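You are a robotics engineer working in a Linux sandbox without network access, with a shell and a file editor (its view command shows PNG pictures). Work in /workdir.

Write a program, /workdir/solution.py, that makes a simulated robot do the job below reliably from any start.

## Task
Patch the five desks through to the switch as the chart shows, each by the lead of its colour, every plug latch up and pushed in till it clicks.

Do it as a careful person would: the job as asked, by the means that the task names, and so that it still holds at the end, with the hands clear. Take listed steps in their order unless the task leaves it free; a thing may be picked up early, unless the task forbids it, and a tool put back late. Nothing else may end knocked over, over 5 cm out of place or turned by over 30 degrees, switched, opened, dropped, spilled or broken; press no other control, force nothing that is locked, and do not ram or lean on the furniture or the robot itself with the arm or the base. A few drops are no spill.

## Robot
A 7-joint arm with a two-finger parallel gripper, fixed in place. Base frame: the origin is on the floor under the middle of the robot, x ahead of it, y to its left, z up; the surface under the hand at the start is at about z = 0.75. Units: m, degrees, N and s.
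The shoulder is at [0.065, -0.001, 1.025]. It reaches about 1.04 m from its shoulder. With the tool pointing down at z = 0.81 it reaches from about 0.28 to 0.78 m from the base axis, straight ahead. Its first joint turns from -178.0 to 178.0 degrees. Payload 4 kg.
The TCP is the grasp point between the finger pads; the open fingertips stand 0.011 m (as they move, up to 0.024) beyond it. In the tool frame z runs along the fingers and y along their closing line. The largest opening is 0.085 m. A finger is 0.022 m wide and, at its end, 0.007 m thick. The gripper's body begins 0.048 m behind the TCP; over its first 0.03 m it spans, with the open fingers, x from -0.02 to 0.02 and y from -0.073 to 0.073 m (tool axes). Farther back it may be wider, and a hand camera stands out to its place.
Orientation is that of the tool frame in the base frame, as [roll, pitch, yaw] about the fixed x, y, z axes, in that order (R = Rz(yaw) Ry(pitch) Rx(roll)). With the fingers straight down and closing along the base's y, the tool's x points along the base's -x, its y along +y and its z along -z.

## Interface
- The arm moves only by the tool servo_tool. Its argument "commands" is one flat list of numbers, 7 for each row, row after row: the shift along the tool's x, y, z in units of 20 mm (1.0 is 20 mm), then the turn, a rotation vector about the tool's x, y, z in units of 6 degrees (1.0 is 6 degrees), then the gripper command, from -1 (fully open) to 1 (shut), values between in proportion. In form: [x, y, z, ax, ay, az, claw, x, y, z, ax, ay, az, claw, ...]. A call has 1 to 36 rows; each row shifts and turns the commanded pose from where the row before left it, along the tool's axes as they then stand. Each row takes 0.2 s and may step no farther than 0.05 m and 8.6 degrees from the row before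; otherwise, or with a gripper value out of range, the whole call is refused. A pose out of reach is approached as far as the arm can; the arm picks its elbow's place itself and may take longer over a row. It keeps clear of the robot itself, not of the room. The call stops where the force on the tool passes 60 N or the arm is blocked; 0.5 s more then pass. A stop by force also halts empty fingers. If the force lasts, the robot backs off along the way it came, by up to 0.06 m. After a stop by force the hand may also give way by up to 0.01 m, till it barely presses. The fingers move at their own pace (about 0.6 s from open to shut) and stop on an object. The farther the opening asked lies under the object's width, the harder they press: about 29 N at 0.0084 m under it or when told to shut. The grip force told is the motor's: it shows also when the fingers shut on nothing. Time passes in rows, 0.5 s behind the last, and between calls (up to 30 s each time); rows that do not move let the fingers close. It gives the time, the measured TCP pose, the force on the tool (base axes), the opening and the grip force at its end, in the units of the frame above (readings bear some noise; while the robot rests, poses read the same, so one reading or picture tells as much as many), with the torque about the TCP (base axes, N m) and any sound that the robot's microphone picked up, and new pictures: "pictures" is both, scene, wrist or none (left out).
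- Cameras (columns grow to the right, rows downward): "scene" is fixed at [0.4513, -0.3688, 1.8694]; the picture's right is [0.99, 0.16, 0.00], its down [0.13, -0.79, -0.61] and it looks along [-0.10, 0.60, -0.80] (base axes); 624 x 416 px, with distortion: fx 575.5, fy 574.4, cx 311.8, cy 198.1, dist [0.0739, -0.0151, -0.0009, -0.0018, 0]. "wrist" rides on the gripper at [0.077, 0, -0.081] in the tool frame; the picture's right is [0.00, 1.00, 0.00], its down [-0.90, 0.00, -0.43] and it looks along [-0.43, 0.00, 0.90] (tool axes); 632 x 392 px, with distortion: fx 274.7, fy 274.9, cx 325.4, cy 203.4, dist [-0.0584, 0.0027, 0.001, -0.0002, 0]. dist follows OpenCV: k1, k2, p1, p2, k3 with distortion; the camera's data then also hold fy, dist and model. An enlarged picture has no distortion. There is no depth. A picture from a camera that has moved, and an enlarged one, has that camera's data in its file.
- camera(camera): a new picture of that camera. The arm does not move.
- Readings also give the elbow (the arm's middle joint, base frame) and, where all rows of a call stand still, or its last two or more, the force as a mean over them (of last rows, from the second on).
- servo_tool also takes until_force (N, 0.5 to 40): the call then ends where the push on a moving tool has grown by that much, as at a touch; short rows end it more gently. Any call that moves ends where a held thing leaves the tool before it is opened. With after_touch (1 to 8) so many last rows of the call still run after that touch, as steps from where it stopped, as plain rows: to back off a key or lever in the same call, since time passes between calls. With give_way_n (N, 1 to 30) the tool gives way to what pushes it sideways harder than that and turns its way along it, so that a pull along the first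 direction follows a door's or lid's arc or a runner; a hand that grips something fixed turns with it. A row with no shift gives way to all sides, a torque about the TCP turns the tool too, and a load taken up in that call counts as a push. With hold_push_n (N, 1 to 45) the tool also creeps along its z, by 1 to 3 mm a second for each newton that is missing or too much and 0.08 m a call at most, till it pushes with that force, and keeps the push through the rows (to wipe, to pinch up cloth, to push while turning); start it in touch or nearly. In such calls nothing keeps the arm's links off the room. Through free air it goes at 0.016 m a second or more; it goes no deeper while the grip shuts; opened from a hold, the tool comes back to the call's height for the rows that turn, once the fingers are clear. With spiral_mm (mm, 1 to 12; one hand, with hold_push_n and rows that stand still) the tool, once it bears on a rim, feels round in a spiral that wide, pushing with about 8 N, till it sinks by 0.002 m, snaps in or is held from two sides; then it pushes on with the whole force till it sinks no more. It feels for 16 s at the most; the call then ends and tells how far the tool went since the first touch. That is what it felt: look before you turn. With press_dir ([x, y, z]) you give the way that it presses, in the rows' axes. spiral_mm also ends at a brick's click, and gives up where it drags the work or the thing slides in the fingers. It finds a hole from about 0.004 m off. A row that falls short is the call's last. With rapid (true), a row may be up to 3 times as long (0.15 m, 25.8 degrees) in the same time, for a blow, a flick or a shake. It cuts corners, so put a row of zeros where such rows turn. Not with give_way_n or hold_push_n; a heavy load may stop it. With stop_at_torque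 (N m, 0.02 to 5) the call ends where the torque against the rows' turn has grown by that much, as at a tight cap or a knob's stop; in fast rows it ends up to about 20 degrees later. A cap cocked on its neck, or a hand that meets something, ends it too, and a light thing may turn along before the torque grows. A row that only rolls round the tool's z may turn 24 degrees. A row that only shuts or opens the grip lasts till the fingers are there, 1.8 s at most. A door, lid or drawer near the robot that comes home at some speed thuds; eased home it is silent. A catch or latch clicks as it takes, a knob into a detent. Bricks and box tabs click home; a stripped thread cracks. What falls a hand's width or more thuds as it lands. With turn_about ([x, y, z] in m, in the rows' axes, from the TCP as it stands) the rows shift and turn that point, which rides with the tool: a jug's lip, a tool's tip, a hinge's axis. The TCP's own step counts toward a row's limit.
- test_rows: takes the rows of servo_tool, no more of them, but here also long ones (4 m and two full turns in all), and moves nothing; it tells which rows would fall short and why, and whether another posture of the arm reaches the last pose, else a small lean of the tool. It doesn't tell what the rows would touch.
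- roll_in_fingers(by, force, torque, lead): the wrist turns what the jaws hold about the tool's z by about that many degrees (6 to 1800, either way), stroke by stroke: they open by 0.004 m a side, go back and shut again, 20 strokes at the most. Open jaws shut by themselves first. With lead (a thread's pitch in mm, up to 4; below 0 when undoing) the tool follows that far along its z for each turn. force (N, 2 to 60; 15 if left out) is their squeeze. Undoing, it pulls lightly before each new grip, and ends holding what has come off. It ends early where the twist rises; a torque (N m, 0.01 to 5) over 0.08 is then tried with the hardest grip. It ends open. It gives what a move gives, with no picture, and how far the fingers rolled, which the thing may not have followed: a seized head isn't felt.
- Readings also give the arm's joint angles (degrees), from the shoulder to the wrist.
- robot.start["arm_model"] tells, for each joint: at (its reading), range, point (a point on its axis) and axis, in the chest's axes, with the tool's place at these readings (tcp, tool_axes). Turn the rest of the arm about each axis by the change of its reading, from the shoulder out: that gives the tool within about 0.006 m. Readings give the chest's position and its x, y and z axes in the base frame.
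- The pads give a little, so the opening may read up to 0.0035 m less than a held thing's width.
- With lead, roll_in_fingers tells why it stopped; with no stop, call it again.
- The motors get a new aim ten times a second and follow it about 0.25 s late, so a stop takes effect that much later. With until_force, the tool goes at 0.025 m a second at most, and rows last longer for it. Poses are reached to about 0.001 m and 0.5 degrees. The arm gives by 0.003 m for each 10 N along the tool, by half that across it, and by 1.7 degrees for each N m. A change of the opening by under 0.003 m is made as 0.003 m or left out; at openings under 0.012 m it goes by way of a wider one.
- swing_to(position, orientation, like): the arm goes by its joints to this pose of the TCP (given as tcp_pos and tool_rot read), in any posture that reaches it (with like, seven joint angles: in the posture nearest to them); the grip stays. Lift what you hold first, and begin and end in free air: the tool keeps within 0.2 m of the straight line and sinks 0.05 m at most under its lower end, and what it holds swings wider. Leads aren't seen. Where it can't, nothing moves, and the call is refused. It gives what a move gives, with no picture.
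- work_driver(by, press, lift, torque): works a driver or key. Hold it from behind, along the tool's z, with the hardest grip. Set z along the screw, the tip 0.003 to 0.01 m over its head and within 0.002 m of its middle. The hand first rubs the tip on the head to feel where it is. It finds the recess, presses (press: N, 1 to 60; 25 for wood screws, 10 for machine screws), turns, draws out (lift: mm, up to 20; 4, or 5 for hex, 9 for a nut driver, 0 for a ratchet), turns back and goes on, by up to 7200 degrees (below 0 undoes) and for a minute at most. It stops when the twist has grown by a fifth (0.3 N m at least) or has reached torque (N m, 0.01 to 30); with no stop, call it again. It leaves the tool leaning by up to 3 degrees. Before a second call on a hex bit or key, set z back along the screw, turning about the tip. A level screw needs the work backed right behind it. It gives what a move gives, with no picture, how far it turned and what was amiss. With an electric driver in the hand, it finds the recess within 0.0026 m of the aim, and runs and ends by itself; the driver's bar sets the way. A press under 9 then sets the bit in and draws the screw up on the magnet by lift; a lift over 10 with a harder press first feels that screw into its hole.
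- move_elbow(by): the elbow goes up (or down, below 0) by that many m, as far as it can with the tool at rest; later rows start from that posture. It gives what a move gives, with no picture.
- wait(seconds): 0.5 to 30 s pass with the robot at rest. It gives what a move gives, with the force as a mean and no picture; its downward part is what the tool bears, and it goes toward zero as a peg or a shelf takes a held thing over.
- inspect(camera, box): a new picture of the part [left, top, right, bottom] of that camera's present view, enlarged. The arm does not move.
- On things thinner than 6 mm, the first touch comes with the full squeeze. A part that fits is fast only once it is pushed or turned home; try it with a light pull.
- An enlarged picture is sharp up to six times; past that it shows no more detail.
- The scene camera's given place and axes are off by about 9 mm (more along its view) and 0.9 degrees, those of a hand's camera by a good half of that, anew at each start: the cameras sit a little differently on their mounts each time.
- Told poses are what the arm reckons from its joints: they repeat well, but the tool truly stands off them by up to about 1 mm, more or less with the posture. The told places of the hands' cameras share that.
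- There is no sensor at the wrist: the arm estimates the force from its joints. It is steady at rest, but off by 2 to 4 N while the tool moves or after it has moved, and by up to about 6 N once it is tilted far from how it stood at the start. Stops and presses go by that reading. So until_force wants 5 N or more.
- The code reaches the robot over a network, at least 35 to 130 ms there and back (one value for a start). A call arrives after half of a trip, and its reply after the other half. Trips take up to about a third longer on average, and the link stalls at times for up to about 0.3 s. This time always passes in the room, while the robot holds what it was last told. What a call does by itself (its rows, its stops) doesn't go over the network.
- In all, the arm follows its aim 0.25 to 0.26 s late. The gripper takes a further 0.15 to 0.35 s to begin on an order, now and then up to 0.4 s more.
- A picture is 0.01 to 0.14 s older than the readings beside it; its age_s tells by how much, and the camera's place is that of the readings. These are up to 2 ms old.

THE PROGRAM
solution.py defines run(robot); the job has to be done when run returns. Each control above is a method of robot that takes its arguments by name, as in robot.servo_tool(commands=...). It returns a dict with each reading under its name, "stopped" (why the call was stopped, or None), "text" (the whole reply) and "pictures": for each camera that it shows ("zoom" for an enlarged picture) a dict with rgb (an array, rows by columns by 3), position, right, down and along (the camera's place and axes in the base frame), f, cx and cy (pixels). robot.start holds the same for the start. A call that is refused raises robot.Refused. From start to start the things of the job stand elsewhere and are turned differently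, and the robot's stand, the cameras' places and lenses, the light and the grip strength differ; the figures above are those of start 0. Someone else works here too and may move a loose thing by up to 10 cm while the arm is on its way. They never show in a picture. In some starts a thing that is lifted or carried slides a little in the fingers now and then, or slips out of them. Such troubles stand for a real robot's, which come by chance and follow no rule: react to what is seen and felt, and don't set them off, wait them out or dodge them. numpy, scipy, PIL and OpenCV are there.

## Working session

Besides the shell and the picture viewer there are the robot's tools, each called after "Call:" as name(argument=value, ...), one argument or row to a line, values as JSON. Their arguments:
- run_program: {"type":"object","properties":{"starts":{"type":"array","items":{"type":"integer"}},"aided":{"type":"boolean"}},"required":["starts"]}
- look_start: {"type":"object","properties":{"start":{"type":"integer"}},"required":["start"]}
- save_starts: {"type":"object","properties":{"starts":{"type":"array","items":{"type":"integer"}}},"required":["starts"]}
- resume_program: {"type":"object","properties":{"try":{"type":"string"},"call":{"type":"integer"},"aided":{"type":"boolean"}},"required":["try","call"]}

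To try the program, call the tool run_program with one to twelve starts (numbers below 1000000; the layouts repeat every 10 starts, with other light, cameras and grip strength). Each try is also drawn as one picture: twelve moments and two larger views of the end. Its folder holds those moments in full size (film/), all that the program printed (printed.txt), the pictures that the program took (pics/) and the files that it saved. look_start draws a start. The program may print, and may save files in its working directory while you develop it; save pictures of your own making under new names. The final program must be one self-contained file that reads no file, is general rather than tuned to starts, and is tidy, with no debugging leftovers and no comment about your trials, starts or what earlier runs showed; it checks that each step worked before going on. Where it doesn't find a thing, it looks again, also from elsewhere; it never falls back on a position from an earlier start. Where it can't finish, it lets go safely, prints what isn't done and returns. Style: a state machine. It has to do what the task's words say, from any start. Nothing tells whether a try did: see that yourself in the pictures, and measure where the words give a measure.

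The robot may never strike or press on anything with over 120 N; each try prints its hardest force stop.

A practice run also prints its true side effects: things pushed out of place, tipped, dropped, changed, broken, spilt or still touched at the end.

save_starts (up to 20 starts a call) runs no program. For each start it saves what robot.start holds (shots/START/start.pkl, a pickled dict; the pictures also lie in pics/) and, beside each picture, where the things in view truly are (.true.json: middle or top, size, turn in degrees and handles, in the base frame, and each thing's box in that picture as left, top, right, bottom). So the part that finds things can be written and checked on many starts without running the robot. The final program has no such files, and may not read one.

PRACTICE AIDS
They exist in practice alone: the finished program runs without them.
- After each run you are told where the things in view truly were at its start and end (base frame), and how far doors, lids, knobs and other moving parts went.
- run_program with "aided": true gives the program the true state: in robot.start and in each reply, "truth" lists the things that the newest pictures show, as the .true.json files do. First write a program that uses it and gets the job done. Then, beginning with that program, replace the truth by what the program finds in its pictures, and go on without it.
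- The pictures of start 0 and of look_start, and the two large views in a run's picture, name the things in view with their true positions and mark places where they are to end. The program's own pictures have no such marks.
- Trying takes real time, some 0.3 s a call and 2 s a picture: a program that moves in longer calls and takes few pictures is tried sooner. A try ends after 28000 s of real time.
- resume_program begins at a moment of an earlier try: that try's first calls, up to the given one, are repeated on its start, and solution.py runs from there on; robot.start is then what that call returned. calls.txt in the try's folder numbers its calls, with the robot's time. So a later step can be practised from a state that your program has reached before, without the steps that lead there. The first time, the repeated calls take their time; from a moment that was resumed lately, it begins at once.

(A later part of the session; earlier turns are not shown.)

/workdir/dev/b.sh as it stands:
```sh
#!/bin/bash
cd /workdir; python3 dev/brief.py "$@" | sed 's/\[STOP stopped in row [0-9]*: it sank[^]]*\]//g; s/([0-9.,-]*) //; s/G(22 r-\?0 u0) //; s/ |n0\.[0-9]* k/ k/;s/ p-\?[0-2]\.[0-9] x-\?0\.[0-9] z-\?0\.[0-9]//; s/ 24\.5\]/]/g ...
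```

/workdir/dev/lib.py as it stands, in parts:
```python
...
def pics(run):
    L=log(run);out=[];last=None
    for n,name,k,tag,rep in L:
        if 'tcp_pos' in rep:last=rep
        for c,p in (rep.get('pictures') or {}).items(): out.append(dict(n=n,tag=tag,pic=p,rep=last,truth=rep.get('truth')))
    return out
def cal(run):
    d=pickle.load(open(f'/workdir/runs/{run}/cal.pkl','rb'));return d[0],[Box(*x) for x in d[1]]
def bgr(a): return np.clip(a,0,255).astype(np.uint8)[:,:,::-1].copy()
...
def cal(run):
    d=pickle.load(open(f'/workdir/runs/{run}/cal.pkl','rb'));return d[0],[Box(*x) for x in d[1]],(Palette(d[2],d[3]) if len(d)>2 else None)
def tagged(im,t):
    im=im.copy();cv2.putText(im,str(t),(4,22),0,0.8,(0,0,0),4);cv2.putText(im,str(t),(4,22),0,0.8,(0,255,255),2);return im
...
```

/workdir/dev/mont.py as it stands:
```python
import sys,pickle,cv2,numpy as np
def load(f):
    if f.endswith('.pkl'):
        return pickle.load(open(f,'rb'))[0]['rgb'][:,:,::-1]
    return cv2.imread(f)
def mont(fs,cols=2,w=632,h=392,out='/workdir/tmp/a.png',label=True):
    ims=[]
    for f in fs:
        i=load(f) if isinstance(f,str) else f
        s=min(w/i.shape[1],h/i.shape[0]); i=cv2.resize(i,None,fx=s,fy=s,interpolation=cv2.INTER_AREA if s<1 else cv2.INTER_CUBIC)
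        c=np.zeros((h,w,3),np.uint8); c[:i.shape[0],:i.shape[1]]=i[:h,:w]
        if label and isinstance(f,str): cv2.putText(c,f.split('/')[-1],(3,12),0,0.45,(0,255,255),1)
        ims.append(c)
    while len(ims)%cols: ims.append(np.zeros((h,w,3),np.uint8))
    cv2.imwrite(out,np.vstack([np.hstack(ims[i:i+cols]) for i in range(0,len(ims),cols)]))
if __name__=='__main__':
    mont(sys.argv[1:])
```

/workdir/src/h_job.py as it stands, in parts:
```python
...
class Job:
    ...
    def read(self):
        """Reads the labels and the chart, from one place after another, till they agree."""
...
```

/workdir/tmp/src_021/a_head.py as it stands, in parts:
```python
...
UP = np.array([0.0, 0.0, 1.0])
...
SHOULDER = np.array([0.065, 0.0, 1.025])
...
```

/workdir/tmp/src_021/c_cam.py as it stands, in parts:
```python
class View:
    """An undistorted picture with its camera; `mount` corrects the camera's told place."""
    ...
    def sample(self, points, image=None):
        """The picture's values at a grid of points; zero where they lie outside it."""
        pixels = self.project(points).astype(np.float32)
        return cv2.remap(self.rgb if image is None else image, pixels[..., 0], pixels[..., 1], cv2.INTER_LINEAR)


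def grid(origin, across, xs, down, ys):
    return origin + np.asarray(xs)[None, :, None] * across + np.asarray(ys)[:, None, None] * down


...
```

Call:
run_program(
  starts=[90,91,92,93,94,95,96,97,98,99,88,89],
  aided=true,
)

```text
start 90: the program ran to its end; ended at 888 s after 347 calls; force stops 0; side effects: none; picture: runs/021_start90/film.png
truly, at the start (base frame, m): yellow patch lead middle [0.587, 0.305, 0.753]; yellow plug middle [0.453, 0.385, 0.756], turned 62.0 degrees; yellow plug middle [0.472, 0.422, 0.756], turned 62.0 degrees; blue patch lead middle [0.447, 0.111, 0.753]; blue plug middle [0.34, 0.232, 0.756], turned 34.0 degrees; blue plug middle [0.375, 0.255, 0.756], turned 34.0 degrees; red patch lead middle [0.26, 0.569, 0.753]; red plug middle [0.363, 0.444, 0.756], turned -133.0 degrees; red plug middle [0.392, 0.475, 0.756], turned -133.0 degrees; green patch lead middle [0.116, 0.514, 0.753]; green plug middle [0.257, 0.434, 0.756], turned -112.0 degrees; green plug middle [0.272, 0.473, 0.756], turned -112.0 degrees; orange patch lead middle [0.147, 0.363, 0.752]; orange plug middle [0.287, 0.282, 0.756], turned -113.0 degrees; orange plug middle [0.303, 0.321, 0.756], turned -113.0 degrees
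truly, at the end (base frame, m): yellow patch lead middle [0.32, 0.412, 0.763]; yellow plug middle [0.298, 0.622, 0.78], turned -44.0 degrees; yellow plug middle [0.537, 0.383, 0.78], turned -46.0 degrees; blue patch lead middle [0.366, 0.375, 0.783]; blue plug middle [0.325, 0.595, 0.78], turned -45.0 degrees; blue plug middle [0.51, 0.409, 0.78], turned -44.0 degrees; red patch lead middle [0.377, 0.355, 0.762]; red plug middle [0.591, 0.329, 0.78], turned -46.0 degrees; red plug middle [0.352, 0.568, 0.78], turned -44.0 degrees; green patch lead middle [0.368, 0.345, 0.763]; green plug middle [0.564, 0.356, 0.78], turned -46.0 degrees; green plug middle [0.379, 0.541, 0.78], turned -45.0 degrees; orange patch lead middle [0.441, 0.297, 0.774]; orange plug middle [0.644, 0.275, 0.78], turned -46.0 degrees; orange plug middle [0.433, 0.487, 0.78], turned -44.0 degrees

start 91: the program ran to its end; ended at 1096 s after 449 calls; force stops 0; side effects: none; picture: runs/021_start91/film.png
truly, at the start (base frame, m): yellow patch lead middle [0.483, 0.253, 0.754]; yellow plug middle [0.414, 0.399, 0.756], turned 16.0 degrees; yellow plug middle [0.454, 0.41, 0.756], turned 16.0 degrees; blue patch lead middle [0.61, 0.191, 0.753]; blue plug middle [0.484, 0.293, 0.756], turned 44.0 degrees; blue plug middle [0.514, 0.322, 0.756], turned 44.0 degrees; red patch lead middle [0.318, 0.61, 0.754]; red plug middle [0.416, 0.478, 0.756], turned -143.0 degrees; red plug middle [0.44, 0.51, 0.756], turned -135.0 degrees; green patch lead middle [0.246, 0.644, 0.754]; green plug middle [0.28, 0.49, 0.756], turned -155.0 degrees; green plug middle [0.346, 0.51, 0.756], turned -142.0 degrees; orange patch lead middle [0.226, 0.466, 0.753]; orange plug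 middle [0.292, 0.318, 0.756], turned -149.0 degrees; orange plug middle [0.327, 0.34, 0.756], turned -148.0 degrees
truly, at the end (base frame, m): yellow patch lead middle [0.479, 0.526, 0.811]; yellow plug middle [0.334, 0.657, 0.78], turned -44.0 degrees; yellow plug middle [0.572, 0.418, 0.78], turned -47.0 degrees; blue patch lead middle [0.398, 0.401, 0.766]; blue plug middle [0.36, 0.63, 0.78], turned -44.0 degrees; blue plug middle [0.615, 0.329, 0.756], turned -75.0 degrees; red patch lead middle [0.418, 0.407, 0.763]; red plug middle [0.626, 0.365, 0.78], turned -47.0 degrees; red plug middle [0.387, 0.603, 0.78], turned -44.0 degrees; green patch lead middle [0.405, 0.38, 0.76]; green plug middle [0.599, 0.392, 0.78], turned -46.0 degrees; green plug middle [0.414, 0.576, 0.78], turned -44.0 degrees; orange patch lead middle [0.456, 0.352, 0.765]; orange plug middle [0.679, 0.311, 0.78], turned -47.0 degrees; orange plug middle [0.467, 0.523, 0.78], turned -46.0 degrees
Not done: blue lead in 1

start 92: the program ran to its end; ended at 1443 s after 555 calls; force stops 0; side effects: none; picture: runs/021_start92/film.png
truly, at the start (base frame, m): yellow patch lead middle [0.67, 0.162, 0.754]; yellow plug middle [0.58, 0.294, 0.756], turned 25.0 degrees; yellow plug middle [0.604, 0.31, 0.756], turned 33.0 degrees; blue patch lead middle [0.577, 0.153, 0.754]; blue plug middle [0.429, 0.2, 0.756], turned 57.0 degrees; blue plug middle [0.436, 0.244, 0.756], turned 62.0 degrees; red patch lead middle [0.224, 0.513, 0.755]; red plug middle [0.362, 0.427, 0.756], turned -112.0 degrees; red plug middle [0.378, 0.467, 0.757], turned -115.0 degrees; green patch lead middle [0.252, 0.547, 0.753]; green plug middle [0.269, 0.382, 0.756], turned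 -164.0 degrees; green plug middle [0.337, 0.407, 0.758], turned -161.0 degrees; orange patch lead middle [0.163, 0.35, 0.752]; orange plug middle [0.294, 0.256, 0.756], turned -118.0 degrees; orange plug middle [0.314, 0.293, 0.756], turned -118.0 degrees; patch chart middle [0.672, 0.562, 0.883], turned -45.0 degrees
truly, at the end (base frame, m): yellow patch lead middle [0.376, 0.37, 0.768]; yellow plug middle [0.334, 0.586, 0.78], turned -43.0 degrees; yellow plug middle [0.572, 0.348, 0.78], turned -45.0 degrees; blue patch lead middle [0.394, 0.348, 0.762]; blue plug middle [0.361, 0.559, 0.78], turned -43.0 degrees; blue plug middle [0.546, 0.374, 0.78], turned -44.0 degrees; red patch lead middle [0.419, 0.328, 0.765]; red plug middle [0.626, 0.294, 0.78], turned -45.0 degrees; red plug middle [0.387, 0.532, 0.78], turned -44.0 degrees; green patch lead middle [0.403, 0.311, 0.766]; green plug middle [0.599, 0.32, 0.78], turned -44.0 degrees; green plug middle [0.414, 0.506, 0.78], turned -45.0 degrees; orange patch lead middle [0.463, 0.267, 0.762]; orange plug middle [0.68, 0.24, 0.78], turned -45.0 degrees; orange plug middle [0.467, 0.452, 0.78], turned -47.0 degrees

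start 93: the program ran to its end; ended at 967 s after 370 calls; force stops 0; side effects: none; picture: runs/021_start93/film.png
truly, at the start (base frame, m): yellow patch lead middle [0.553, 0.195, 0.753]; yellow plug middle [0.417, 0.283, 0.756], turned 50.0 degrees; yellow plug middle [0.444, 0.315, 0.756], turned 50.0 degrees; blue patch lead middle [0.434, 0.209, 0.753]; blue plug middle [0.287, 0.254, 0.756], turned 80.0 degrees; blue plug middle [0.294, 0.295, 0.756], turned 80.0 degrees; red patch lead middle [0.166, 0.67, 0.753]; red plug middle [0.233, 0.539, 0.756], turned -169.0 degrees; red plug middle [0.274, 0.547, 0.756], turned -169.0 degrees; green patch lead middle [0.168, 0.513, 0.753]; green plug middle [0.263, 0.382, 0.756], turned -137.0 degrees; green plug middle [0.293, 0.411, 0.756], turned -137.0 degrees; orange patch lead middle [0.067, 0.356, 0.749]; orange plug middle [0.214, 0.291, 0.756], turned -107.0 degrees; orange plug middle [0.226, 0.331, 0.756], turned -107.0 degrees; patch chart middle [0.567, 0.595, 0.883], turned -46.0 degrees
truly, at the end (base frame, m): yellow patch lead middle [0.251, 0.419, 0.762]; yellow plug middle [0.227, 0.622, 0.78], turned -44.0 degrees; yellow plug middle [0.466, 0.383, 0.78], turned -46.0 degrees; blue patch lead middle [0.289, 0.382, 0.766]; blue plug middle [0.254, 0.595, 0.78], turned -44.0 degrees; blue plug middle [0.44, 0.409, 0.78], turned -44.0 degrees; red patch lead middle [0.318, 0.365, 0.779]; red plug middle [0.281, 0.568, 0.78], turned -44.0 degrees; red plug middle [0.52, 0.329, 0.78], turned -45.0 degrees; green patch lead middle [0.297, 0.344, 0.766]; green plug middle [0.493, 0.356, 0.78], turned -45.0 degrees; green plug middle [0.308, 0.541, 0.78], turned -45.0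 degrees; orange patch lead middle [0.354, 0.303, 0.762]; orange plug middle [0.573, 0.276, 0.78], turned -46.0 degrees; orange plug middle [0.361, 0.488, 0.78], turned -45.0 degrees

start 94: the program ran to its end; ended at 1558 s after 602 calls; force stops 0; side effects: none; picture: runs/021_start94/film.png
truly, at the start (base frame, m): yellow patch lead middle [0.635, 0.203, 0.753]; yellow plug middle [0.49, 0.276, 0.756], turned 56.0 degrees; yellow plug middle [0.514, 0.311, 0.756], turned 56.0 degrees; blue patch lead middle [0.571, 0.059, 0.753]; blue plug middle [0.461, 0.178, 0.756], turned 35.0 degrees; blue plug middle [0.495, 0.202, 0.756], turned 35.0 degrees; red patch lead middle [0.252, 0.555, 0.753]; red plug middle [0.362, 0.436, 0.756], turned -130.0 degrees; red plug middle [0.389, 0.468, 0.756], turned -130.0 degrees; green patch lead middle [0.301, 0.451, 0.753]; green plug middle [0.39, 0.334, 0.756], turned -159.0 degrees; green plug middle [0.429, 0.349, 0.756], turned -159.0 degrees; orange patch lead middle [0.232, 0.377, 0.753]; orange plug middle [0.34, 0.257, 0.756], turned -130.0 degrees; orange plug middle [0.367, 0.289, 0.756], turned -130.0 degrees
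truly, at the end (base frame, m): yellow patch lead middle [0.364, 0.368, 0.762]; yellow plug middle [0.334, 0.586, 0.78], turned -43.0 degrees; yellow plug middle [0.572, 0.348, 0.78], turned -46.0 degrees; blue patch lead middle [0.361, 0.356, 0.764]; blue plug middle [0.361, 0.559, 0.78], turned -43.0 degrees; blue plug middle [0.546, 0.374, 0.78], turned -44.0 degrees; red patch lead middle [0.492, 0.35, 0.798]; red plug middle [0.626, 0.294, 0.78], turned -47.0 degrees; red plug middle [0.387, 0.532, 0.78], turned -43.0 degrees; green patch lead middle [0.426, 0.327, 0.763]; green plug middle [0.599, 0.321, 0.78], turned -45.0 degrees; green plug middle [0.414, 0.506, 0.78], turned -44.0 degrees; orange patch lead middle [0.127, 0.354, 0.641]; orange plug middle [0.118, 0.359, 0.383], turned -121.0 degrees; orange plug middle [0.26, 0.488, 0.758], turned 158.0 degrees
Not done: orange lead in 012
Not done: orange lead in 6

start 95: the program ran to its end; ended at 1492 s after 608 calls; force stops 0; side effects: none; picture: runs/021_start95/film.png
truly, at the start (base frame, m): yellow patch lead middle [0.603, -0.126, 0.753]; yellow plug middle [0.546, 0.02, 0.756], turned 24.0 degrees; yellow plug middle [0.584, 0.037, 0.756], turned 24.0 degrees; blue patch lead middle [0.37, -0.124, 0.752]; blue plug middle [0.434, 0.024, 0.756], turned -31.0 degrees; blue plug middle [0.47, 0.003, 0.756], turned -31.0 degrees; red patch lead middle [0.632, 0.365, 0.753]; red plug middle [0.608, 0.21, 0.756], turned 169.0 degrees; red plug middle [0.649, 0.202, 0.756], turned 169.0 degrees; green patch lead middle [0.475, 0.395, 0.754]; green plug middle [0.472, 0.235, 0.756], turned -175.0 degrees; green plug middle [0.499, 0.234, 0.756], turned -178.0 degrees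; orange patch lead middle [0.427, 0.279, 0.753]; orange plug middle [0.399, 0.116, 0.756], turned 177.0 degrees; orange plug middle [0.441, 0.122, 0.756], turned 176.0 degrees
truly, at the end (base frame, m): yellow patch lead middle [0.518, 0.165, 0.763]; yellow plug middle [0.65, 0.329, 0.78], turned -88.0 degrees; yellow plug middle [0.65, -0.008, 0.78], turned -92.0 degrees; blue patch lead middle [0.506, 0.165, 0.777]; blue plug middle [0.65, 0.291, 0.78], turned -89.0 degrees; blue plug middle [0.65, 0.03, 0.78], turned -92.0 degrees; red patch lead middle [0.532, 0.05, 0.766]; red plug middle [0.65, -0.084, 0.78], turned -91.0 degrees; red plug middle [0.65, 0.253, 0.78], turned -88.0 degrees; green patch lead middle [0.424, 0.065, 0.755]; green plug middle [0.542, -0.14, 0.756], turned 47.0 degrees; green plug middle [0.464, 0.298, 0.757], turned 161.0 degrees; orange patch lead middle [0.509, -0.008, 0.763]; orange plug middle [0.651, -0.161, 0.78], turned -90.0 degrees; orange plug middle [0.65, 0.139, 0.78], turned -90.0 degrees
Not done: green lead in 010
Not done: green lead in 3

start 96: the program ran to its end; ended at 1236 s after 449 calls; force stops 0; side effects: none; picture: runs/021_start96/film.png
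truly, at the start (base frame, m): yellow patch lead middle [0.563, 0.216, 0.753]; yellow plug middle [0.451, 0.333, 0.756], turned 36.0 degrees; yellow plug middle [0.485, 0.358, 0.756], turned 36.0 degrees; blue patch lead middle [0.427, 0.118, 0.753]; blue plug middle [0.285, 0.196, 0.756], turned 54.0 degrees; blue plug middle [0.31, 0.23, 0.756], turned 54.0 degrees; red patch lead middle [0.245, 0.482, 0.753]; red plug middle [0.376, 0.382, 0.756], turned -108.0 degrees; red plug middle [0.389, 0.422, 0.756], turned -108.0 degrees; green patch lead middle [0.097, 0.541, 0.754]; green plug middle [0.158, 0.399, 0.756], turned -136.0 degrees; green plug middle [0.225, 0.428, 0.756], turned -137.0 degrees; orange patch lead middle [0.151, 0.429, 0.753]; orange plug middle [0.258, 0.309, 0.756], turned -128.0 degrees; orange plug middle [0.286, 0.34, 0.756], turned -132.0 degrees
truly, at the end (base frame, m): yellow patch lead middle [0.309, 0.362, 0.766]; yellow plug middle [0.263, 0.586, 0.78], turned -43.0 degrees; yellow plug middle [0.501, 0.348, 0.78], turned -47.0 degrees; blue patch lead middle [0.301, 0.356, 0.768]; blue plug middle [0.29, 0.56, 0.78], turned -45.0 degrees; blue plug middle [0.475, 0.375, 0.78], turned -45.0 degrees; red patch lead middle [0.344, 0.319, 0.762]; red plug middle [0.555, 0.294, 0.78], turned -46.0 degrees; red plug middle [0.317, 0.532, 0.78], turned -43.0 degrees; green patch lead middle [0.348, 0.304, 0.768]; green plug middle [0.528, 0.321, 0.78], turned -47.0 degrees; green plug middle [0.343, 0.505, 0.78], turned -43.0 degrees; orange patch lead middle [0.386, 0.29, 0.766]; orange plug middle [0.609, 0.24, 0.779], turned -45.0 degrees; orange plug middle [0.397, 0.452, 0.78], turned -46.0 degrees

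start 97: the program ran to its end; ended at 1343 s after 499 calls; force stops 0; side effects: none; picture: runs/021_start97/film.png
truly, at the start (base frame, m): yellow patch lead middle [0.537, 0.365, 0.753]; yellow plug middle [0.403, 0.443, 0.756], turned 65.0 degrees; yellow plug middle [0.421, 0.481, 0.756], turned 65.0 degrees; blue patch lead middle [0.356, 0.221, 0.753]; blue plug middle [0.247, 0.341, 0.756], turned 35.0 degrees; blue plug middle [0.282, 0.365, 0.756], turned 35.0 degrees; red patch lead middle [0.162, 0.746, 0.753]; red plug middle [0.233, 0.607, 0.756], turned -156.0 degrees; red plug middle [0.272, 0.624, 0.756], turned -156.0 degrees; green patch lead middle [0.148, 0.579, 0.753]; green plug middle [0.229, 0.439, 0.756], turned -142.0 degrees; green plug middle [0.262, 0.465, 0.756], turned -142.0 degrees; orange patch lead middle [0.001, 0.623, 0.753]; orange plug middle [0.082, 0.483, 0.756], turned -143.0 degrees; orange plug middle [0.115, 0.509, 0.756], turned -143.0 degrees
truly, at the end (base frame, m): yellow patch lead middle [0.269, 0.496, 0.769]; yellow plug middle [0.192, 0.727, 0.78], turned -43.0 degrees; yellow plug middle [0.433, 0.348, 0.762], turned -27.0 degrees; blue patch lead middle [0.208, 0.506, 0.762]; blue plug middle [0.219, 0.701, 0.78], turned -44.0 degrees; blue plug middle [0.404, 0.516, 0.78], turned -46.0 degrees; red patch lead middle [0.162, 0.746, 0.753]; red plug middle [0.233, 0.607, 0.756], turned -156.0 degrees; red plug middle [0.272, 0.624, 0.756], turned -156.0 degrees; green patch lead middle [0.133, 0.604, 0.753]; green plug middle [0.226, 0.476, 0.756], turned -135.0 degrees; green plug middle [0.244, 0.485, 0.756], turned -138.0 degrees; orange patch lead middle [0.326, 0.437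, 0.775]; orange plug middle [0.538, 0.382, 0.78], turned -47.0 degrees; orange plug middle [0.326, 0.594, 0.78], turned -45.0 degrees
Not done: yellow lead in 2
Not done: red lead in 009
Not done: red lead in 4
Not done: green lead in 010
Not done: green lead in 3

start 98: the program ran to its end; ended at 1029 s after 399 calls; force stops 0; side effects: none; picture: runs/021_start98/film.png
truly, at the start (base frame, m): yellow patch lead middle [0.625, 0.266, 0.753]; yellow plug middle [0.486, 0.336, 0.756], turned 67.0 degrees; yellow plug middle [0.503, 0.375, 0.756], turned 67.0 degrees; blue patch lead middle [0.41, 0.187, 0.753]; blue plug middle [0.309, 0.313, 0.756], turned 31.0 degrees; blue plug middle [0.345, 0.335, 0.756], turned 31.0 degrees; red patch lead middle [0.239, 0.582, 0.754]; red plug middle [0.365, 0.48, 0.756], turned -122.0 degrees; red plug middle [0.385, 0.515, 0.756], turned -123.0 degrees; green patch lead middle [0.227, 0.583, 0.755]; green plug middle [0.261, 0.43, 0.756], turned -151.0 degrees; green plug middle [0.307, 0.438, 0.756], turned -159.0 degrees; orange patch lead middle [0.095, 0.501, 0.753]; orange plug middle [0.188, 0.37, 0.756], turned -137.0 degrees; orange plug middle [0.219, 0.398, 0.756], turned -137.0 degrees
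truly, at the end (base frame, m): yellow patch lead middle [0.305, 0.437, 0.766]; yellow plug middle [0.263, 0.657, 0.78], turned -43.0 degrees; yellow plug middle [0.501, 0.418, 0.78], turned -46.0 degrees; blue patch lead middle [0.296, 0.432, 0.766]; blue plug middle [0.29, 0.63, 0.78], turned -44.0 degrees; blue plug middle [0.474, 0.445, 0.78], turned -45.0 degrees; red patch lead middle [0.341, 0.39, 0.763]; red plug middle [0.555, 0.365, 0.78], turned -46.0 degrees; red plug middle [0.316, 0.603, 0.78], turned -45.0 degrees; green patch lead middle [0.313, 0.417, 0.762]; green plug middle [0.528, 0.392, 0.78], turned -46.0 degrees; green plug middle [0.343, 0.577, 0.78], turned -46.0 degrees; orange patch lead middle [0.385, 0.365, 0.769]; orange plug middle [0.609, 0.311, 0.781], turned -45.0 degrees; orange plug middle [0.397, 0.523, 0.78], turned -46.0 degrees

start 99: the program ran to its end; ended at 1113 s after 423 calls; force stops 0; side effects: none; picture: runs/021_start99/film.png
truly, at the start (base frame, m): yellow patch lead middle [0.625, -0.08, 0.753]; yellow plug middle [0.57, 0.064, 0.756], turned 28.0 degrees; yellow plug middle [0.608, 0.083, 0.756], turned 28.0 degrees; blue patch lead middle [0.35, -0.108, 0.75]; blue plug middle [0.407, 0.044, 0.756], turned -28.0 degrees; blue plug middle [0.444, 0.024, 0.756], turned -28.0 degrees; red patch lead middle [0.64, 0.338, 0.753]; red plug middle [0.608, 0.187, 0.756], turned 161.0 degrees; red plug middle [0.647, 0.173, 0.756], turned 161.0 degrees; green patch lead middle [0.503, 0.298, 0.753]; green plug middle [0.499, 0.136, 0.756], turned -174.0 degrees; green plug middle [0.541, 0.14, 0.756], turned -174.0 degrees; orange patch lead middle [0.421, 0.335, 0.753]; orange plug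 middle [0.42, 0.174, 0.756], turned -173.0 degrees; orange plug middle [0.461, 0.179, 0.756], turned -173.0 degrees
truly, at the end (base frame, m): yellow patch lead middle [0.515, 0.152, 0.762]; yellow plug middle [0.65, 0.329, 0.78], turned -89.0 degrees; yellow plug middle [0.65, -0.009, 0.78], turned -90.0 degrees; blue patch lead middle [0.505, 0.148, 0.764]; blue plug middle [0.65, 0.291, 0.78], turned -89.0 degrees; blue plug middle [0.65, 0.029, 0.78], turned -90.0 degrees; red patch lead middle [0.516, 0.087, 0.764]; red plug middle [0.65, -0.084, 0.78], turned -92.0 degrees; red plug middle [0.65, 0.253, 0.78], turned -89.0 degrees; green patch lead middle [0.509, 0.102, 0.763]; green plug middle [0.65, -0.047, 0.78], turned -91.0 degrees; green plug middle [0.649, 0.215, 0.78], turned -91.0 degrees; orange patch lead middle [0.51, -0.009, 0.765]; orange plug middle [0.65, -0.161, 0.78], turned -90.0 degrees; orange plug middle [0.65, 0.139, 0.78], turned -89.0 degrees

start 88: the program ran to its end; ended at 807 s after 321 calls; force stops 0; side effects: none; picture: runs/021_start88/film.png
truly, at the start (base frame, m): yellow patch lead middle [0.625, 0.266, 0.753]; yellow plug middle [0.486, 0.336, 0.756], turned 67.0 degrees; yellow plug middle [0.503, 0.375, 0.756], turned 67.0 degrees; blue patch lead middle [0.41, 0.187, 0.753]; blue plug middle [0.309, 0.313, 0.756], turned 31.0 degrees; blue plug middle [0.345, 0.335, 0.756], turned 31.0 degrees; red patch lead middle [0.239, 0.582, 0.754]; red plug middle [0.365, 0.48, 0.756], turned -122.0 degrees; red plug middle [0.385, 0.515, 0.756], turned -123.0 degrees; green patch lead middle [0.227, 0.583, 0.755]; green plug middle [0.261, 0.43, 0.756], turned -151.0 degrees; green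 plug middle [0.307, 0.438, 0.756], turned -159.0 degrees; orange patch lead middle [0.095, 0.501, 0.753]; orange plug middle [0.188, 0.37, 0.756], turned -137.0 degrees; orange plug middle [0.219, 0.398, 0.756], turned -137.0 degrees
truly, at the end (base frame, m): yellow patch lead middle [0.307, 0.436, 0.765]; yellow plug middle [0.263, 0.657, 0.78], turned -43.0 degrees; yellow plug middle [0.501, 0.418, 0.78], turned -46.0 degrees; blue patch lead middle [0.299, 0.427, 0.767]; blue plug middle [0.29, 0.63, 0.78], turned -44.0 degrees; blue plug middle [0.475, 0.445, 0.78], turned -46.0 degrees; red patch lead middle [0.336, 0.392, 0.762]; red plug middle [0.555, 0.365, 0.78], turned -46.0 degrees; red plug middle [0.316, 0.604, 0.78], turned -45.0 degrees; green patch lead middle [0.319, 0.405, 0.763]; green plug middle [0.528, 0.391, 0.78], turned -46.0 degrees; green plug middle [0.343, 0.577, 0.78], turned -45.0 degrees; orange patch lead middle [0.385, 0.364, 0.767]; orange plug middle [0.609, 0.311, 0.78], turned -45.0 degrees; orange plug middle [0.397, 0.523, 0.78], turned -46.0 degrees

start 89: the program ran to its end; ended at 1194 s after 481 calls; force stops 0; side effects: none; picture: runs/021_start89/film.png
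truly, at the start (base frame, m): yellow patch lead middle [0.625, -0.08, 0.753]; yellow plug middle [0.57, 0.064, 0.756], turned 28.0 degrees; yellow plug middle [0.608, 0.084, 0.756], turned 28.0 degrees; blue patch lead middle [0.35, -0.108, 0.75]; blue plug middle [0.407, 0.044, 0.756], turned -28.0 degrees; blue plug middle [0.444, 0.024, 0.756], turned -28.0 degrees; red patch lead middle [0.64, 0.338, 0.753]; red plug middle [0.607, 0.187, 0.756], turned 161.0 degrees; red plug middle [0.647, 0.174, 0.756], turned 161.0 degrees; green patch lead middle [0.503, 0.298, 0.753]; green plug middle [0.499, 0.136, 0.756], turned -174.0 degrees; green plug middle [0.541, 0.141, 0.756], turned -174.0 degrees; orange patch lead middle [0.421, 0.335, 0.753]; orange plug middle [0.419, 0.174, 0.756], turned -173.0 degrees; orange plug middle [0.461, 0.179, 0.756], turned -173.0 degrees
truly, at the end (base frame, m): yellow patch lead middle [0.52, 0.173, 0.762]; yellow plug middle [0.65, 0.329, 0.78], turned -88.0 degrees; yellow plug middle [0.65, -0.008, 0.78], turned -92.0 degrees; blue patch lead middle [0.507, 0.17, 0.763]; blue plug middle [0.65, 0.291, 0.78], turned -89.0 degrees; blue plug middle [0.65, 0.029, 0.78], turned -90.0 degrees; red patch lead middle [0.52, 0.071, 0.761]; red plug middle [0.65, -0.084, 0.78], turned -91.0 degrees; red plug middle [0.65, 0.253, 0.78], turned -89.0 degrees; green patch lead middle [0.514, 0.073, 0.766]; green plug middle [0.65, -0.047, 0.78], turned -91.0 degrees; green plug middle [0.65, 0.215, 0.78], turned -90.0 degrees; orange patch lead middle [0.516, 0.021, 0.765]; orange plug middle [0.65, -0.16, 0.78], turned -91.0 degrees; orange plug middle [0.65, 0.14, 0.78], turned -91.0 degrees
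```

```bash
cd /workdir; ls runs | grep 021 | tr '\n' ' '; W=190 dev/b.sh 021_start97 021_start94 | sed 's/ |a0\.[0-9]* k[0-9.]* m[0-9]* P17\( P24\)\?! S-\?0\.[0-9]k[0-9.]*/ OK/'; cat runs/021_*/exc.txt 2>/dev/null | tail -5
```

```text
021_start88 021_start89 021_start90 021_start91 021_start92 021_start93 021_start94 021_start95 021_start96 021_start97 021_start98 021_start99 ===== 021_start97
 [SHORT ['row 11 (row 11: joint 4 at its end (1 is at the shoulder); short by 0.007 m and 6.] [SHORT ['row 11 (row 11: joint 4 at its end (1 is at the shoulder); short by 0.002 m and 4.]
24 INS yel>2 155 s0.93 k1.9 None >PICK
26 INS yel>007 155 s0.94 k2.2 h-0 |a0.71 k-0.7 m1  sp8 P17! S-0.4k1.4(s0.59)
53 INS yel>2 70 s0.97 k1.9 None >PICK
55 TOW yel>2 70 s0.97 tow [-29.3 -29.9] SWING [-131. -106.4 42.5] 0 h-0 g3.5
72 TOW yel>2 10 s0.78 tow None
76 TOW yel>2 10 s0.79 tow None
80 TOW yel>2 10 s0.78 tow None
84 TOW yel>2 10 s0.78 tow None
88 INS blu>1 125 s0.91 k1.9 h4 |a0.53 p-20.7 x-0.5 z-0.1 k-4.3 NOJACK >SET_DO >LET_GO >CHOOSE
110 INS yel>2 40 s0.87 k0.3 ERR[-5.4, 1.5, 35.5] y-29.0 t115 h-0 g15.7 >CHOOSE
123 TOW yel>2 45 s0.85 tow [-96.2 -16.3] PULL [-111.1 82.6 42.5] -37 h-0 g3.8
139 INS blu>1 70 s0.93 k1.9 h-0 |a0.44 p-11.3 x0.7 z5.2 k0.0 NONOSE ERR[-1.5, 0.5, -5.7] y0.0 t90 m1 sp1 >ALIGN |a0.67 p10.9 x-1.4 z-5.9 k0.7 m-0  sp7 P17! S-0.3k2.0
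173 INS blu>008 145 s0.92 k1.8 h-0 |a0.63 k-0.4 m1  sp8 P17! S-0.2k1.7
203 INS yel>2 75 s0.96 k-1.4 ERR[-1.2, -0.2, 4.3] y17.2 t80 h-0 g11.9 >TURN_O >CHOOSE
229 INS yel>2 50 s0.96 k-2.6 ERR[-0.5, -0.6, 2.3] y0.0 t89 h-0 g12.3 >TURN_O >CHOOSE
256 INS yel>2 30 s0.93 k-1.1 ERR[-1.6, 0.5, 5.2] y28.3 t78 h-0 g11.9 >TURN_O >CHOOSE
280 TOW yel>2 40 s0.95 tow [-136.1 -140.2] SWING [-161.5 -165.6 42.5] 0 h-0 g6.3
297 INS ora>6 -60 s0.90 k2.1 G(22 r-0 u48) h-0 |a0.45 p-19.6 x2.3 z17.4 k1.5 NOJACK ERR[11.0, 0.2, -17.0] y1.2 t114 >SET_DO >LET_GO >CHOOSE
320 INS ora>6 -5 s0.97 k2.4 h-0 |a0.53 p-3.5 x0.1 z0.1 k1.3 m7 P17! S-0.1k1.9
346 TOW ora>012 174 s0.00 tow [-280.3 -132.8] PULL [ -25.9 -186.8 42.5] 17 h-0 g2.8
362 TOW ora>012 -130 s0.94 tow [-297.7 -149.6] SWING [-234.1 -162.3 42.5] 50 h-0 g3.2
378 INS ora>012 -105 s0.96 k2.1 h-0 OK
408 INS yel>2 25 s0.94 k-0.8 ERR[-0.5, -0.1, 3.3] y19.0 t82 h-1 g12.3 LOW >TURN_O >CHOOSE
428 INS yel>2 60 s0.97 k-0.3 ERR[-1.7, -0.2, 5.8] y88.3 t76 h-0 g11.9 LOW >TURN_O >CHOOSE
449 INS yel>2 35 s0.94 k-0.5 ERR[-1.4, -0.2, 5.9] y51.3 t77 h-0 g11.9 >TURN_O >CHOOSE
473 INS yel>2 60 s0.93 k-2.7 cov ERR[-1.2, -0.1, 5.5] y12.0 t77 h-0 g18.5 >CHOOSE CHECKS [time 1342.5 calls 498 rounds 25]
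===== 021_start94
 [SHORT ["row 4 (row 4: the arm would meet the robot's body; short by 0.037 m and 4.0 degree]
28 INS yel>2 145 s0.93 k2.2 h0 |a0.48 k1.1 m1  sp11 P17! S-0.7k1.9
56 INS yel>007 115 s0.95 k2.0 h-0 OK
85 INS blu>1 125 s0.94 k1.6 h-0 |a0.43 k1.1 m-0  sp12 P17! S-0.8k1.9
113 INS blu>008 130 s0.92 k1.7 G(22 r0 u48) h-0 |a0.67 p-5.3 x0.9 z1.7 k1.0 NONOSE ERR[1.9, -0.3, -2.1] y0.6 t90 m-2 >ENTER m0  sp5 P17 P24! S-0.5k2.1
149 INS red>009 -40 s0.94 k1.9 h-0 OK
176 INS red>4 -40 s0.92 k1.9 h4 LOW OK
202 INS ora>012 -35 s0.77 k1.0 cov None >PICK
204 INS ora>6 -25 s0.92 k2.0 cov G(22 r0 u48) h0 g3.5 >CHOOSE
217 INS ora>6 -35 s0.77 k2.1 cov None >PICK
219 TOW ora>6 -35 s0.77 tow [-263.2 142.6] PULL [-250.2 302.1 42.5] -9 h0 g3.9 [SHORT ["row 1 (row 1: the arm would meet the robot's body; short by 0.019 m and 5.0 degree]
237 TOW ora>6 -19 s0.00 tow [-274.3 194.3] PULL [-127.2 90.6 42.5] -15 h0 g3.5
252 INS ora>012 -25 s0.81 k-2.7 cov None ERR[-0.3, -0.2, 4.3] y-2.7 t86 >PICK
254 TOW ora>012 -25 s0.81 tow [-271.5 120.9] PULL [-248.7 399.9 42.5] -26 h0 g3.9
269 INS gre>010 -65 s0.83 k1.7 cov G(22 r0 u30) h-0 OK
297 INS gre>3 -45 s0.80 k-1.9 cov G(22 r-0 u12) h0 lk0.2 LOW >TURN_O [SHORT ['row 13 (row 13: joint 5, 6 at its end (1 is at the shoulder); short by 0.002 m and] [SHORT ['row 2 (row 2: joint
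319 INS gre>3 5 s0.88 k1.3 ERR[-1.2, -0.2, 7.4] y0.1 t71 h-0 |a0.60 p4.7 x1.1 z3.7 k0.6 NONOSE m1  sp5 P17 P24! [unhook [  -1.9 -130.7  104.7] [-2.3 -1.  -1.8]] S-0.4k1.9
357 INS ora>012 -55 s0.87 k-0.3 ERR[-1.4, 0.8, 1.5] y63.4 t90 >PICK
359 INS ora>012 -55 s0.87 k-0.1 ERR[-1.3, 0.7, 1.4] y63.2 t90 h0 g12.1 >TURN_O >CHOOSE
378 INS ora>012 45 s0.89 k-0.2 ERR[-0.0, 0.4, 3.2] y-160.1 t85 >PICK
380 INS ora>012 45 s0.89 k-0.5 ERR[-0.2, 0.2, 3.2] y-160.3 t85 h-0 g12.1 >TURN_O [SHORT ["row 7 (row 7: the arm would meet the robot's body; short by 0.002 m and 5.0 degree] >CHOOSE
400 INS ora>012 55 s0.94 k-0.1 ERR[-0.9, 0.7, 3.5] y-157.3 t85 >PICK
402 INS ora>012 55 s0.94 k-0.2 ERR[-0.9, 0.6, 3.5] y-157.4 t85 h-0 g12.1 >TURN_O >CHOOSE
422 INS ora>012 50 s0.96 k-0.4 ERR[-0.4, 0.6, 3.2] y-158.3 t85 >PICK
424 INS ora>012 50 s0.96 k-0.2 ERR[-0.4, 0.5, 3.2] y-158.3 t85 h-0 g12.1 >TURN_O [SHORT ['row 10 (row 10: joint 6 at its end (1 is at the shoulder); short by 0.001 m and 4.] [SHORT ['row 2 (
444 INS ora>012 55 s0.91 k-0.2 ERR[-0.1, 1.3, 2.2] y-153.3 t89 >PICK
446 INS ora>012 55 s0.91 k-0.4 ERR[-0.2, 1.4, 2.2] y-153.3 t89 h0 g12.1 >TURN_O >CHOOSE
466 INS ora>012 60 s0.89 k-0.2 ERR[-0.3, 0.5, 3.3] y-157.0 t85 >PICK
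468 INS ora>012 60 s0.89 k-0.2 ERR[-0.4, 0.4, 3.4] y-157.0 t85 h-0 g12.1 >TURN_O [SHORT ['row 12 (row 12: joint 5, 6 at its end (1 is at the shoulder); short by 0.002 m and] [SHORT ['row 2 (
488 TOW ora>012 35 s0.90 tow [-207.6 301.6] SWING [-182.3 327.2 42.5] 0 h0 g3.1
505 INS ora>012 40 s0.90 k-0.2 ERR[-0.6, 0.3, 3.2] y-159.3 t85 >PICK
507 INS ora>012 40 s0.90 k-0.2 ERR[-0.7, 0.4, 3.2] y-159.2 t85 h-0 g12.1 >TURN_O >CHOOSE
527 TOW ora>6 20 s0.00 tow [-295.5 277.6] PULL [-58.9 427.4 42.5] -19 h0 g3.5
543 INS ora>012 45 s0.87 k-0.3 ERR[-1.2, 1.0, 1.4] y42.3 t90 >PICK
545 INS ora>012 45 s0.87 k0.0 ERR[-1.4, -0.0, 2.0] y40.3 t90 h-0 g12.1 >TURN_O [SHORT ['row 12 (row 12: joint 5, 6 at its end (1 is at the shoulder); short by 0.003 m and] [SHORT ['row 2 (ro
565 INS ora>012 30 s0.89 k-0.3 ERR[-0.1, 0.9, 1.3] y-152.9 t90 >PICK
567 INS ora>012 30 s0.89 k-0.4 ERR[-0.1, 0.9, 1.3] y-152.9 t90 h-0 g12.1 >TURN_O >CHOOSE CHECKS [time 1557.6 calls 602 rounds 25]
```

```bash
cd /workdir && cat > dev/b.sh <<'E'
#!/bin/bash
cd /workdir; python3 dev/brief.py "$@" | sed 's/\[STOP stopped in row [0-9]*: it sank[^]]*\]//g; s/([0-9.,-]*) //; s/G(22 r-\?0 u0) //; s/ |n0\.[0-9]* k/ k/;s/ p-\?[0-2]\.[0-9] x-\?0\.[0-9] z-\?0\.[0-9]//; s/ 24\.5\]/]/g; s/ 42\.5\]/]/g; s/ g1[34]\.[0-9]//; s/\( S-\?[0-9.]*k[0-9.]*\((s[0-9.]*)\)\?\)\{3,\}/ CHECKS/; s/ \[SHORT [^]]*\]\]\?/ SHORT/g; s/ |a0\.[0-9]*\( p-\?[0-4]\.[0-9] x-\?[01]\.[0-9] z-\?[01]\.[0-9]\)\? k-\?[0-9.]*\( NONOSE\)\? m-\?[0-9]*\( *sp[0-9]*\)\? P17\( P24\)\?\( P31\)\?! S-\?0\.[0-9]k[0-9.]*\((s[0-9.]*)\)\?/ OK/; s/ h-\?[01] / /; s/ s0\.[89][0-9] / /; s/ k\(1\.[4-9]\|2\.[0-9]\) / /; s/ ERR[^]]*\] y[-0-9.]* t\([0-9]*\)/ t\1/g; s/ >CHOOSE//; s/ INS / /; s/ >LET_GO//' | cut -c1-${W:-150} | awk '{ if ($0 ~ /^[0-9]+ [a-z]+>[0-9]+ -?[0-9]+ (LOW )?OK$/)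 printf "%s %s%s; ", $1, $2, ($4=="LOW"?" L":""); else print }'
E
dev/b.sh 021_start91 021_start95 021_start92 021_start96 021_start89
```

```text
===== 021_start91
 SHORT SHORT SHORT
27 gre>010; 53 red>009 -45 G(22 r8 u0) OK
81 red>4 L; 106 gre>3 -60 h3 |a0.67 p1.1 x2.1 z9.2 k1.2 NOJACK t93 m-8 >ENTER m4 P17 P24 P31 P38 S-7.0k1.9 >REGRIP >PUSH P17 P24! S0.0k1.8
151 yel>2; 177 yel>007; 206 ora>012 -60 s0.76 cov G(22 r-0 u24) |a0.28 p-10.8 x-0.2 z1.1 k3.1 t93 m-0 sp-0 >ALIGN |a0.31 p7.5 x-0.4 z-1.7 k5.5 m-1  sp10 P17! S-0.2k1.6 [unhoo
245 ora>6; 273 blu>1 135 k-0.5 cov G(22 r0 u24) >PICK
275 blu>008; 300 blu>1 90 s0.59 t90
307 TOW blu>1 104 s0.00 tow None
311 blu>1 104 s0.00 t90 >PICK
313 TOW blu>1 104 s0.00 tow None
318 blu>1 90 s0.59 t90
325 TOW blu>1 90 s0.59 tow None
329 blu>1 90 s0.59 t90
336 TOW blu>1 90 s0.59 tow None
340 blu>1 90 s0.58 t90
347 TOW blu>1 90 s0.59 tow [-148.6 -121.2] PULL [-202.2 8.2] -50 g4.0
363 blu>1 66 s0.00 t90 >PICK
365 TOW blu>1 66 s0.00 tow [-154.5 -117.3] PULL [-154.5 42.7] -70 g4.0
380 blu>1 65 s0.69 k-3.1 None t90 >PICK
382 TOW blu>1 65 s0.69 tow None
387 blu>1 65 s0.69 t90
394 TOW blu>1 65 s0.69 tow [-162.5 -112.1] PULL [-144.5 67.] -69 g6.1
409 blu>1 55 None >PICK
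411 TOW blu>1 55 tow [-172.8 -102.] PULL [-141.3 95.5] -63 g6.5
426 blu>1 15 None >PICK
428 TOW blu>1 15 tow None CHECKS [time 1096.1 calls 449 rounds 25]
===== 021_start95
24 yel>2; 52 yel>007; 80 blu>1; 108 blu>008 70 s0.71 cov G(22 r0 u48) g9.2
121 blu>008 75 cov G(22 r0 u42) g7.2
134 blu>008 75 None >PICK
136 TOW blu>008 75 tow [-207.1 19.7] PULL [-228.9 -98.3] 2 g4.0
152 blu>008; 183 red>009 -100 None >PICK
185 red>4; 211 red>009 -25 G(19 r-8 u0) LOW OK
238 gre>010 -95 s0.68 k-1.1 cov G(22 r0 u48) >PICK
240 gre>3 -85 k-3.9 cov G(22 r0 u48) >PICK
242 gre>010 -95 s0.68 k-1.0 cov G(22 r0 u48) lk0.2 >TURN_O
263 gre>010 -75 k0.0 cov None t90 >PICK
265 gre>3 -25 t101
272 TOW gre>010 -75 tow [-218.1 258.] PULL [-232.7 336.7] -1 g4.0
288 gre>010 -70 k0.1 t92 >PICK
290 gre>3 -50 k-0.2 t90 >PICK
292 gre>010 -70 k0.0 t92 h3 lk0.0 >TURN_O SHORT SHORT SHORT
313 gre>010 -35 k0.1 t94 >PICK
315 gre>3 -5 k-0.1 G(19 r0 u0) t90 >PICK
317 gre>010 -35 k-0.1 G(22 r0 u6) t94 lk-0.3 >TURN_O
339 gre>010 -25 k-0.1 t87 >PICK
341 gre>010 -25 k0.1 t87 lk0.0 >TURN_O
362 gre>010 -50 k-0.1 G(19 r0 u0) t90 >PICK
364 gre>3 45 k-0.3 t86 >PICK
366 gre>010 -50 k-0.2 t90 lk0.0 >TURN_O
387 gre>010 -60 k-0.3 t94 >PICK
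389 gre>3 65 k-0.1 t86 >PICK
391 gre>010 -60 k0.0 t94 lk0.0 >TURN_O
412 gre>3 -65 k0.0 t94 >PICK
414 gre>010 65 k-0.2 t86 >PICK
416 gre>3 -65 k-0.1 t94 lk0.0 >TURN_O
437 gre>010 65 k-0.2 t86 >PICK
439 gre>3 -55 k0.0 t90 >PICK
441 gre>010 65 k-0.3 t86 h4 lk0.1 >TURN_O SHORT
462 gre>010 55 k-0.2 t90 >PICK
464 gre>3 -55 k0.0 t90 >PICK
466 gre>010 55 k0.1 t90 lk0.0 >TURN_O
487 gre>010 -55 s0.68 k-0.1 cov t90 >PICK
489 gre>3 65 k-0.2 t90 >PICK
491 gre>010 -55 s0.68 k-0.1 cov t90 lk-5.3 >TURN_O
513 gre>010 -55 k0.0 t94 >PICK
515 gre>3 70 k-0.2 t90 >PICK
517 gre>010 -55 k0.0 t94 lk0.0 >TURN_O
538 ora>012 -50 k-2.0 cov G(22 r0 u30) t91 >PICK
540 ora>6; 567 ora>012 65 s0.73 cov G(22 r0 u48) LOW |a0.55 k0.8 m9 P17! CHECKS [time 1492.2 calls 608 rounds 25]
===== 021_start92
24 ora>012; 52 ora>6; 81 yel>2 120 None >PICK
83 yel>007 110 G(22 r-8 u0) |a0.48 k0.8 m-1  sp12 P17! S-1.0k2.1
111 blu>1 140 h4 |a0.55 k1.2 t88 m7 P17 P24! S-0.9k2.1
138 yel>2 55 None >PICK
140 TOW yel>2 55 tow [-24. 0.7] SWING [-150.9 -51.2] 0 g3.6
157 blu>008 L; 184 yel>2 -15 s0.00 t90 >PICK
186 TOW yel>2 -15 s0.00 tow [-54.9 -6.5] PULL [-132. 14.8] 38 g4.0
202 yel>2 -5 t101
209 TOW yel>2 -5 tow [-63.7 -33.4] SWING [-114.2 -84.7] 0 h5 g7.2
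225 yel>2; 257 red>009; 283 gre>010 -75 s0.00 t86 >PICK
285 TOW gre>3 -95 tow [-200.8 191.1] SWING [-238.9 178.1] 25 g3.2
302 gre>3; 331 red>4 50 G(19 r-8 u48) g4.3
345 TOW red>4 60 tow [-277. 115.7] PULL [-267.4 295.4] -37 g4.0
361 gre>010 40 cov None t89 >PICK
363 TOW gre>010 40 tow [-170.7 147.5] PULL [-261.2 226.3] -36 g5.6
378 gre>010 20 None t96 >PICK
380 TOW gre>010 20 tow [-242. 148.3] PULL [-250.8 28.6] 57 g4.0
395 gre>010 70 k0.2 None t89 >PICK
397 TOW gre>010 70 tow [-226.4 82.] PULL [-231.5 -197.9] 52 g5.6 [unhook [-216.6   23.2  167.5] [ 5.8  5.3 -2.9]]
418 gre>010 60 None t85 >PICK
420 TOW gre>010 60 tow [-280.1 -56.7] PULL [-266.8 -276.3] 34 g4.0
436 red>4 90 None >PICK
438 TOW red>4 90 tow [-275.9 -147.5] PULL [-176.1 -142.4] 13 g3.2
453 red>4 90 cov G(22 r0 u12) t94 LOW |a0.39 p-1.7 x0.6 z2.3 k-4.7 m-0  sp11 P17! S0.0k2.0
483 gre>010 -10 t77
490 TOW gre>010 -10 tow [-185.1 -175.7] PULL [-223.5 -392.4] 58 g3.2
506 gre>010 55 |a0.71 k1.3 m8 P17! CHECKS [time 1442.8 calls 555 rounds 25]
===== 021_start96
26 yel>2 130 None >PICK
28 yel>007; 56 yel>2 55 None >PICK
58 TOW yel>2 55 tow [-93.5 -8.3] SWING [-195.5 -84.5] 0 g4.0
75 yel>2; 106 red>009 -15 G(22 r8 u0) OK
134 red>4; 165 gre>010 -45 s0.79 cov G(22 r0 u48) OK
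192 gre>3 -30 h2 OK
221 ora>012; 249 ora>6 -65 s0.78 k5.2 cov LOW [held back [-115.8 -149.7  100. ] [ 2.1  8.5 -1.2]] [held back [-139.  -147.1  128.6] [ 2.8  9.8 -3.1]] [held back [-
279 ora>6 -65 k-4.2 cov G(19 r-0 u48) g8.0
293 ora>6 -75 h10
304 TOW ora>6 -75 tow [-213.4 128.9] PULL [-261.3 281.6] 28 g4.0
320 TOW ora>6 -90 tow [-291.2 205.6] SWING [-265.7 205.6] 50 g3.2
336 blu>1 155 G(19 r0 u42) |a0.70 p2.0 x1.0 z2.9 k1.2 t90 m-3 >ENTER m6 P17 P24! S0.0k2.0 SHORT
369 blu>008; 399 ora>6 -55 |a0.62 p8.0 x-0.3 z1.1 k0.9 NONOSE m-1  sp12 P17! CHECKS [time 1235.6 calls 449 rounds 17]
===== 021_start89
28 yel>2; 56 yel>007; 84 blu>1; 112 blu>008 75 cov LOW OK
139 red>009 -105 None >PICK
141 red>4; 169 red>009 -68 s0.00 t90 >PICK
171 TOW red>009 -68 s0.00 tow [-205.6 -17.4] PULL [-236.9 -315.7] 71 g3.7 SHORT
188 red>009; 218 gre>010 -90 None >PICK
220 gre>3 -80 cov G(22 r0 u42) OK
247 gre>010 -65 s0.69 k-0.9 None t90 >PICK
249 TOW gre>010 -65 s0.69 tow [-80.2 -79.4] PULL [-224.5 -245.4] 96 g4.1
265 gre>010 -55 s0.64 t90
272 TOW gre>010 -55 s0.61 tow [-77.3 -85.4] PULL [-93. 113.9] -24 g4.1
287 gre>010 -55 s0.60 t90
294 TOW gre>010 -55 s0.62 tow [-66.8 -41.3] PULL [-125.5 107.6] -7 g4.1
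309 ora>012; 336 ora>6 -70 cov None >PICK
338 TOW ora>6 -70 tow [-254.1 140.2] PULL [-259.2 280.1] -9 g4.1 [heard thud [1.3, 1.5, -0.8]]
354 TOW ora>6 -130 tow [-301.7 104.9] SWING [-229.4 -39.] 0 g4.1
370 ora>6 -45 t92 |a0.63 p-4.1 x1.0 z5.7 k0.8 t91 m2  sp11 P17! S0.0k1.9
402 gre>010 -75 s0.00 t90 >PICK
404 TOW gre>010 -75 s0.00 tow [-54.6 -10.6] PULL [-233.2 -32.6] 58 g4.1
420 gre>010 -5 t87 h4 g15.0 LOW |a0.72 k0.3 m1 sp6 P17 P24 P31 [STOP stopped in row 9: the arm was blocked; the commanded pose is now the measured one
```

```bash
cd /workdir && cat > dev/t17.py <<'E'
# rectified overviews: RUN:k (k-th overview, negative from the end) ...
exec(open('/workdir/dev/lib.py').read())
ims=[]
for a in sys.argv[1:]:
    run,ks=a.split(':');P=pics(run);m,B,pal=cal(run)
    sel=[p for p in P if p['tag'] in('CHOOSE','RETIRE','CHECK','SORT') and p['pic']['f']<300]
    mid=(B[0].foot+B[1].foot)/2;A=B[0].axes
    g=grid(mid+UP*0.007,-A[:,1],np.arange(-0.66,0.66,0.0016),-A[:,0],np.arange(-0.05,0.40,0.0016))
    r=np.linalg.norm((g-SHOULDER)[...,:2],axis=-1)
    for k in ks.split(','):
        p=sel[int(k)] if abs(int(k))<20 else min(sel,key=lambda p:abs(p['n']-int(k)));im=bgr(View(p['pic'],m).sample(g)*1.25);im[np.abs(r-0.705)<0.001]=(255,0,255)
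        ims.append(tagged(im,f"{run[-2:]}:{p['n']}"))
mont(ims,2,825,282)
E
python3 dev/t17.py $(for k in 0 1 2 3 4 5 6 7 8 9; do echo 021_start9$k:0; done)
```

```text
(no output)
```

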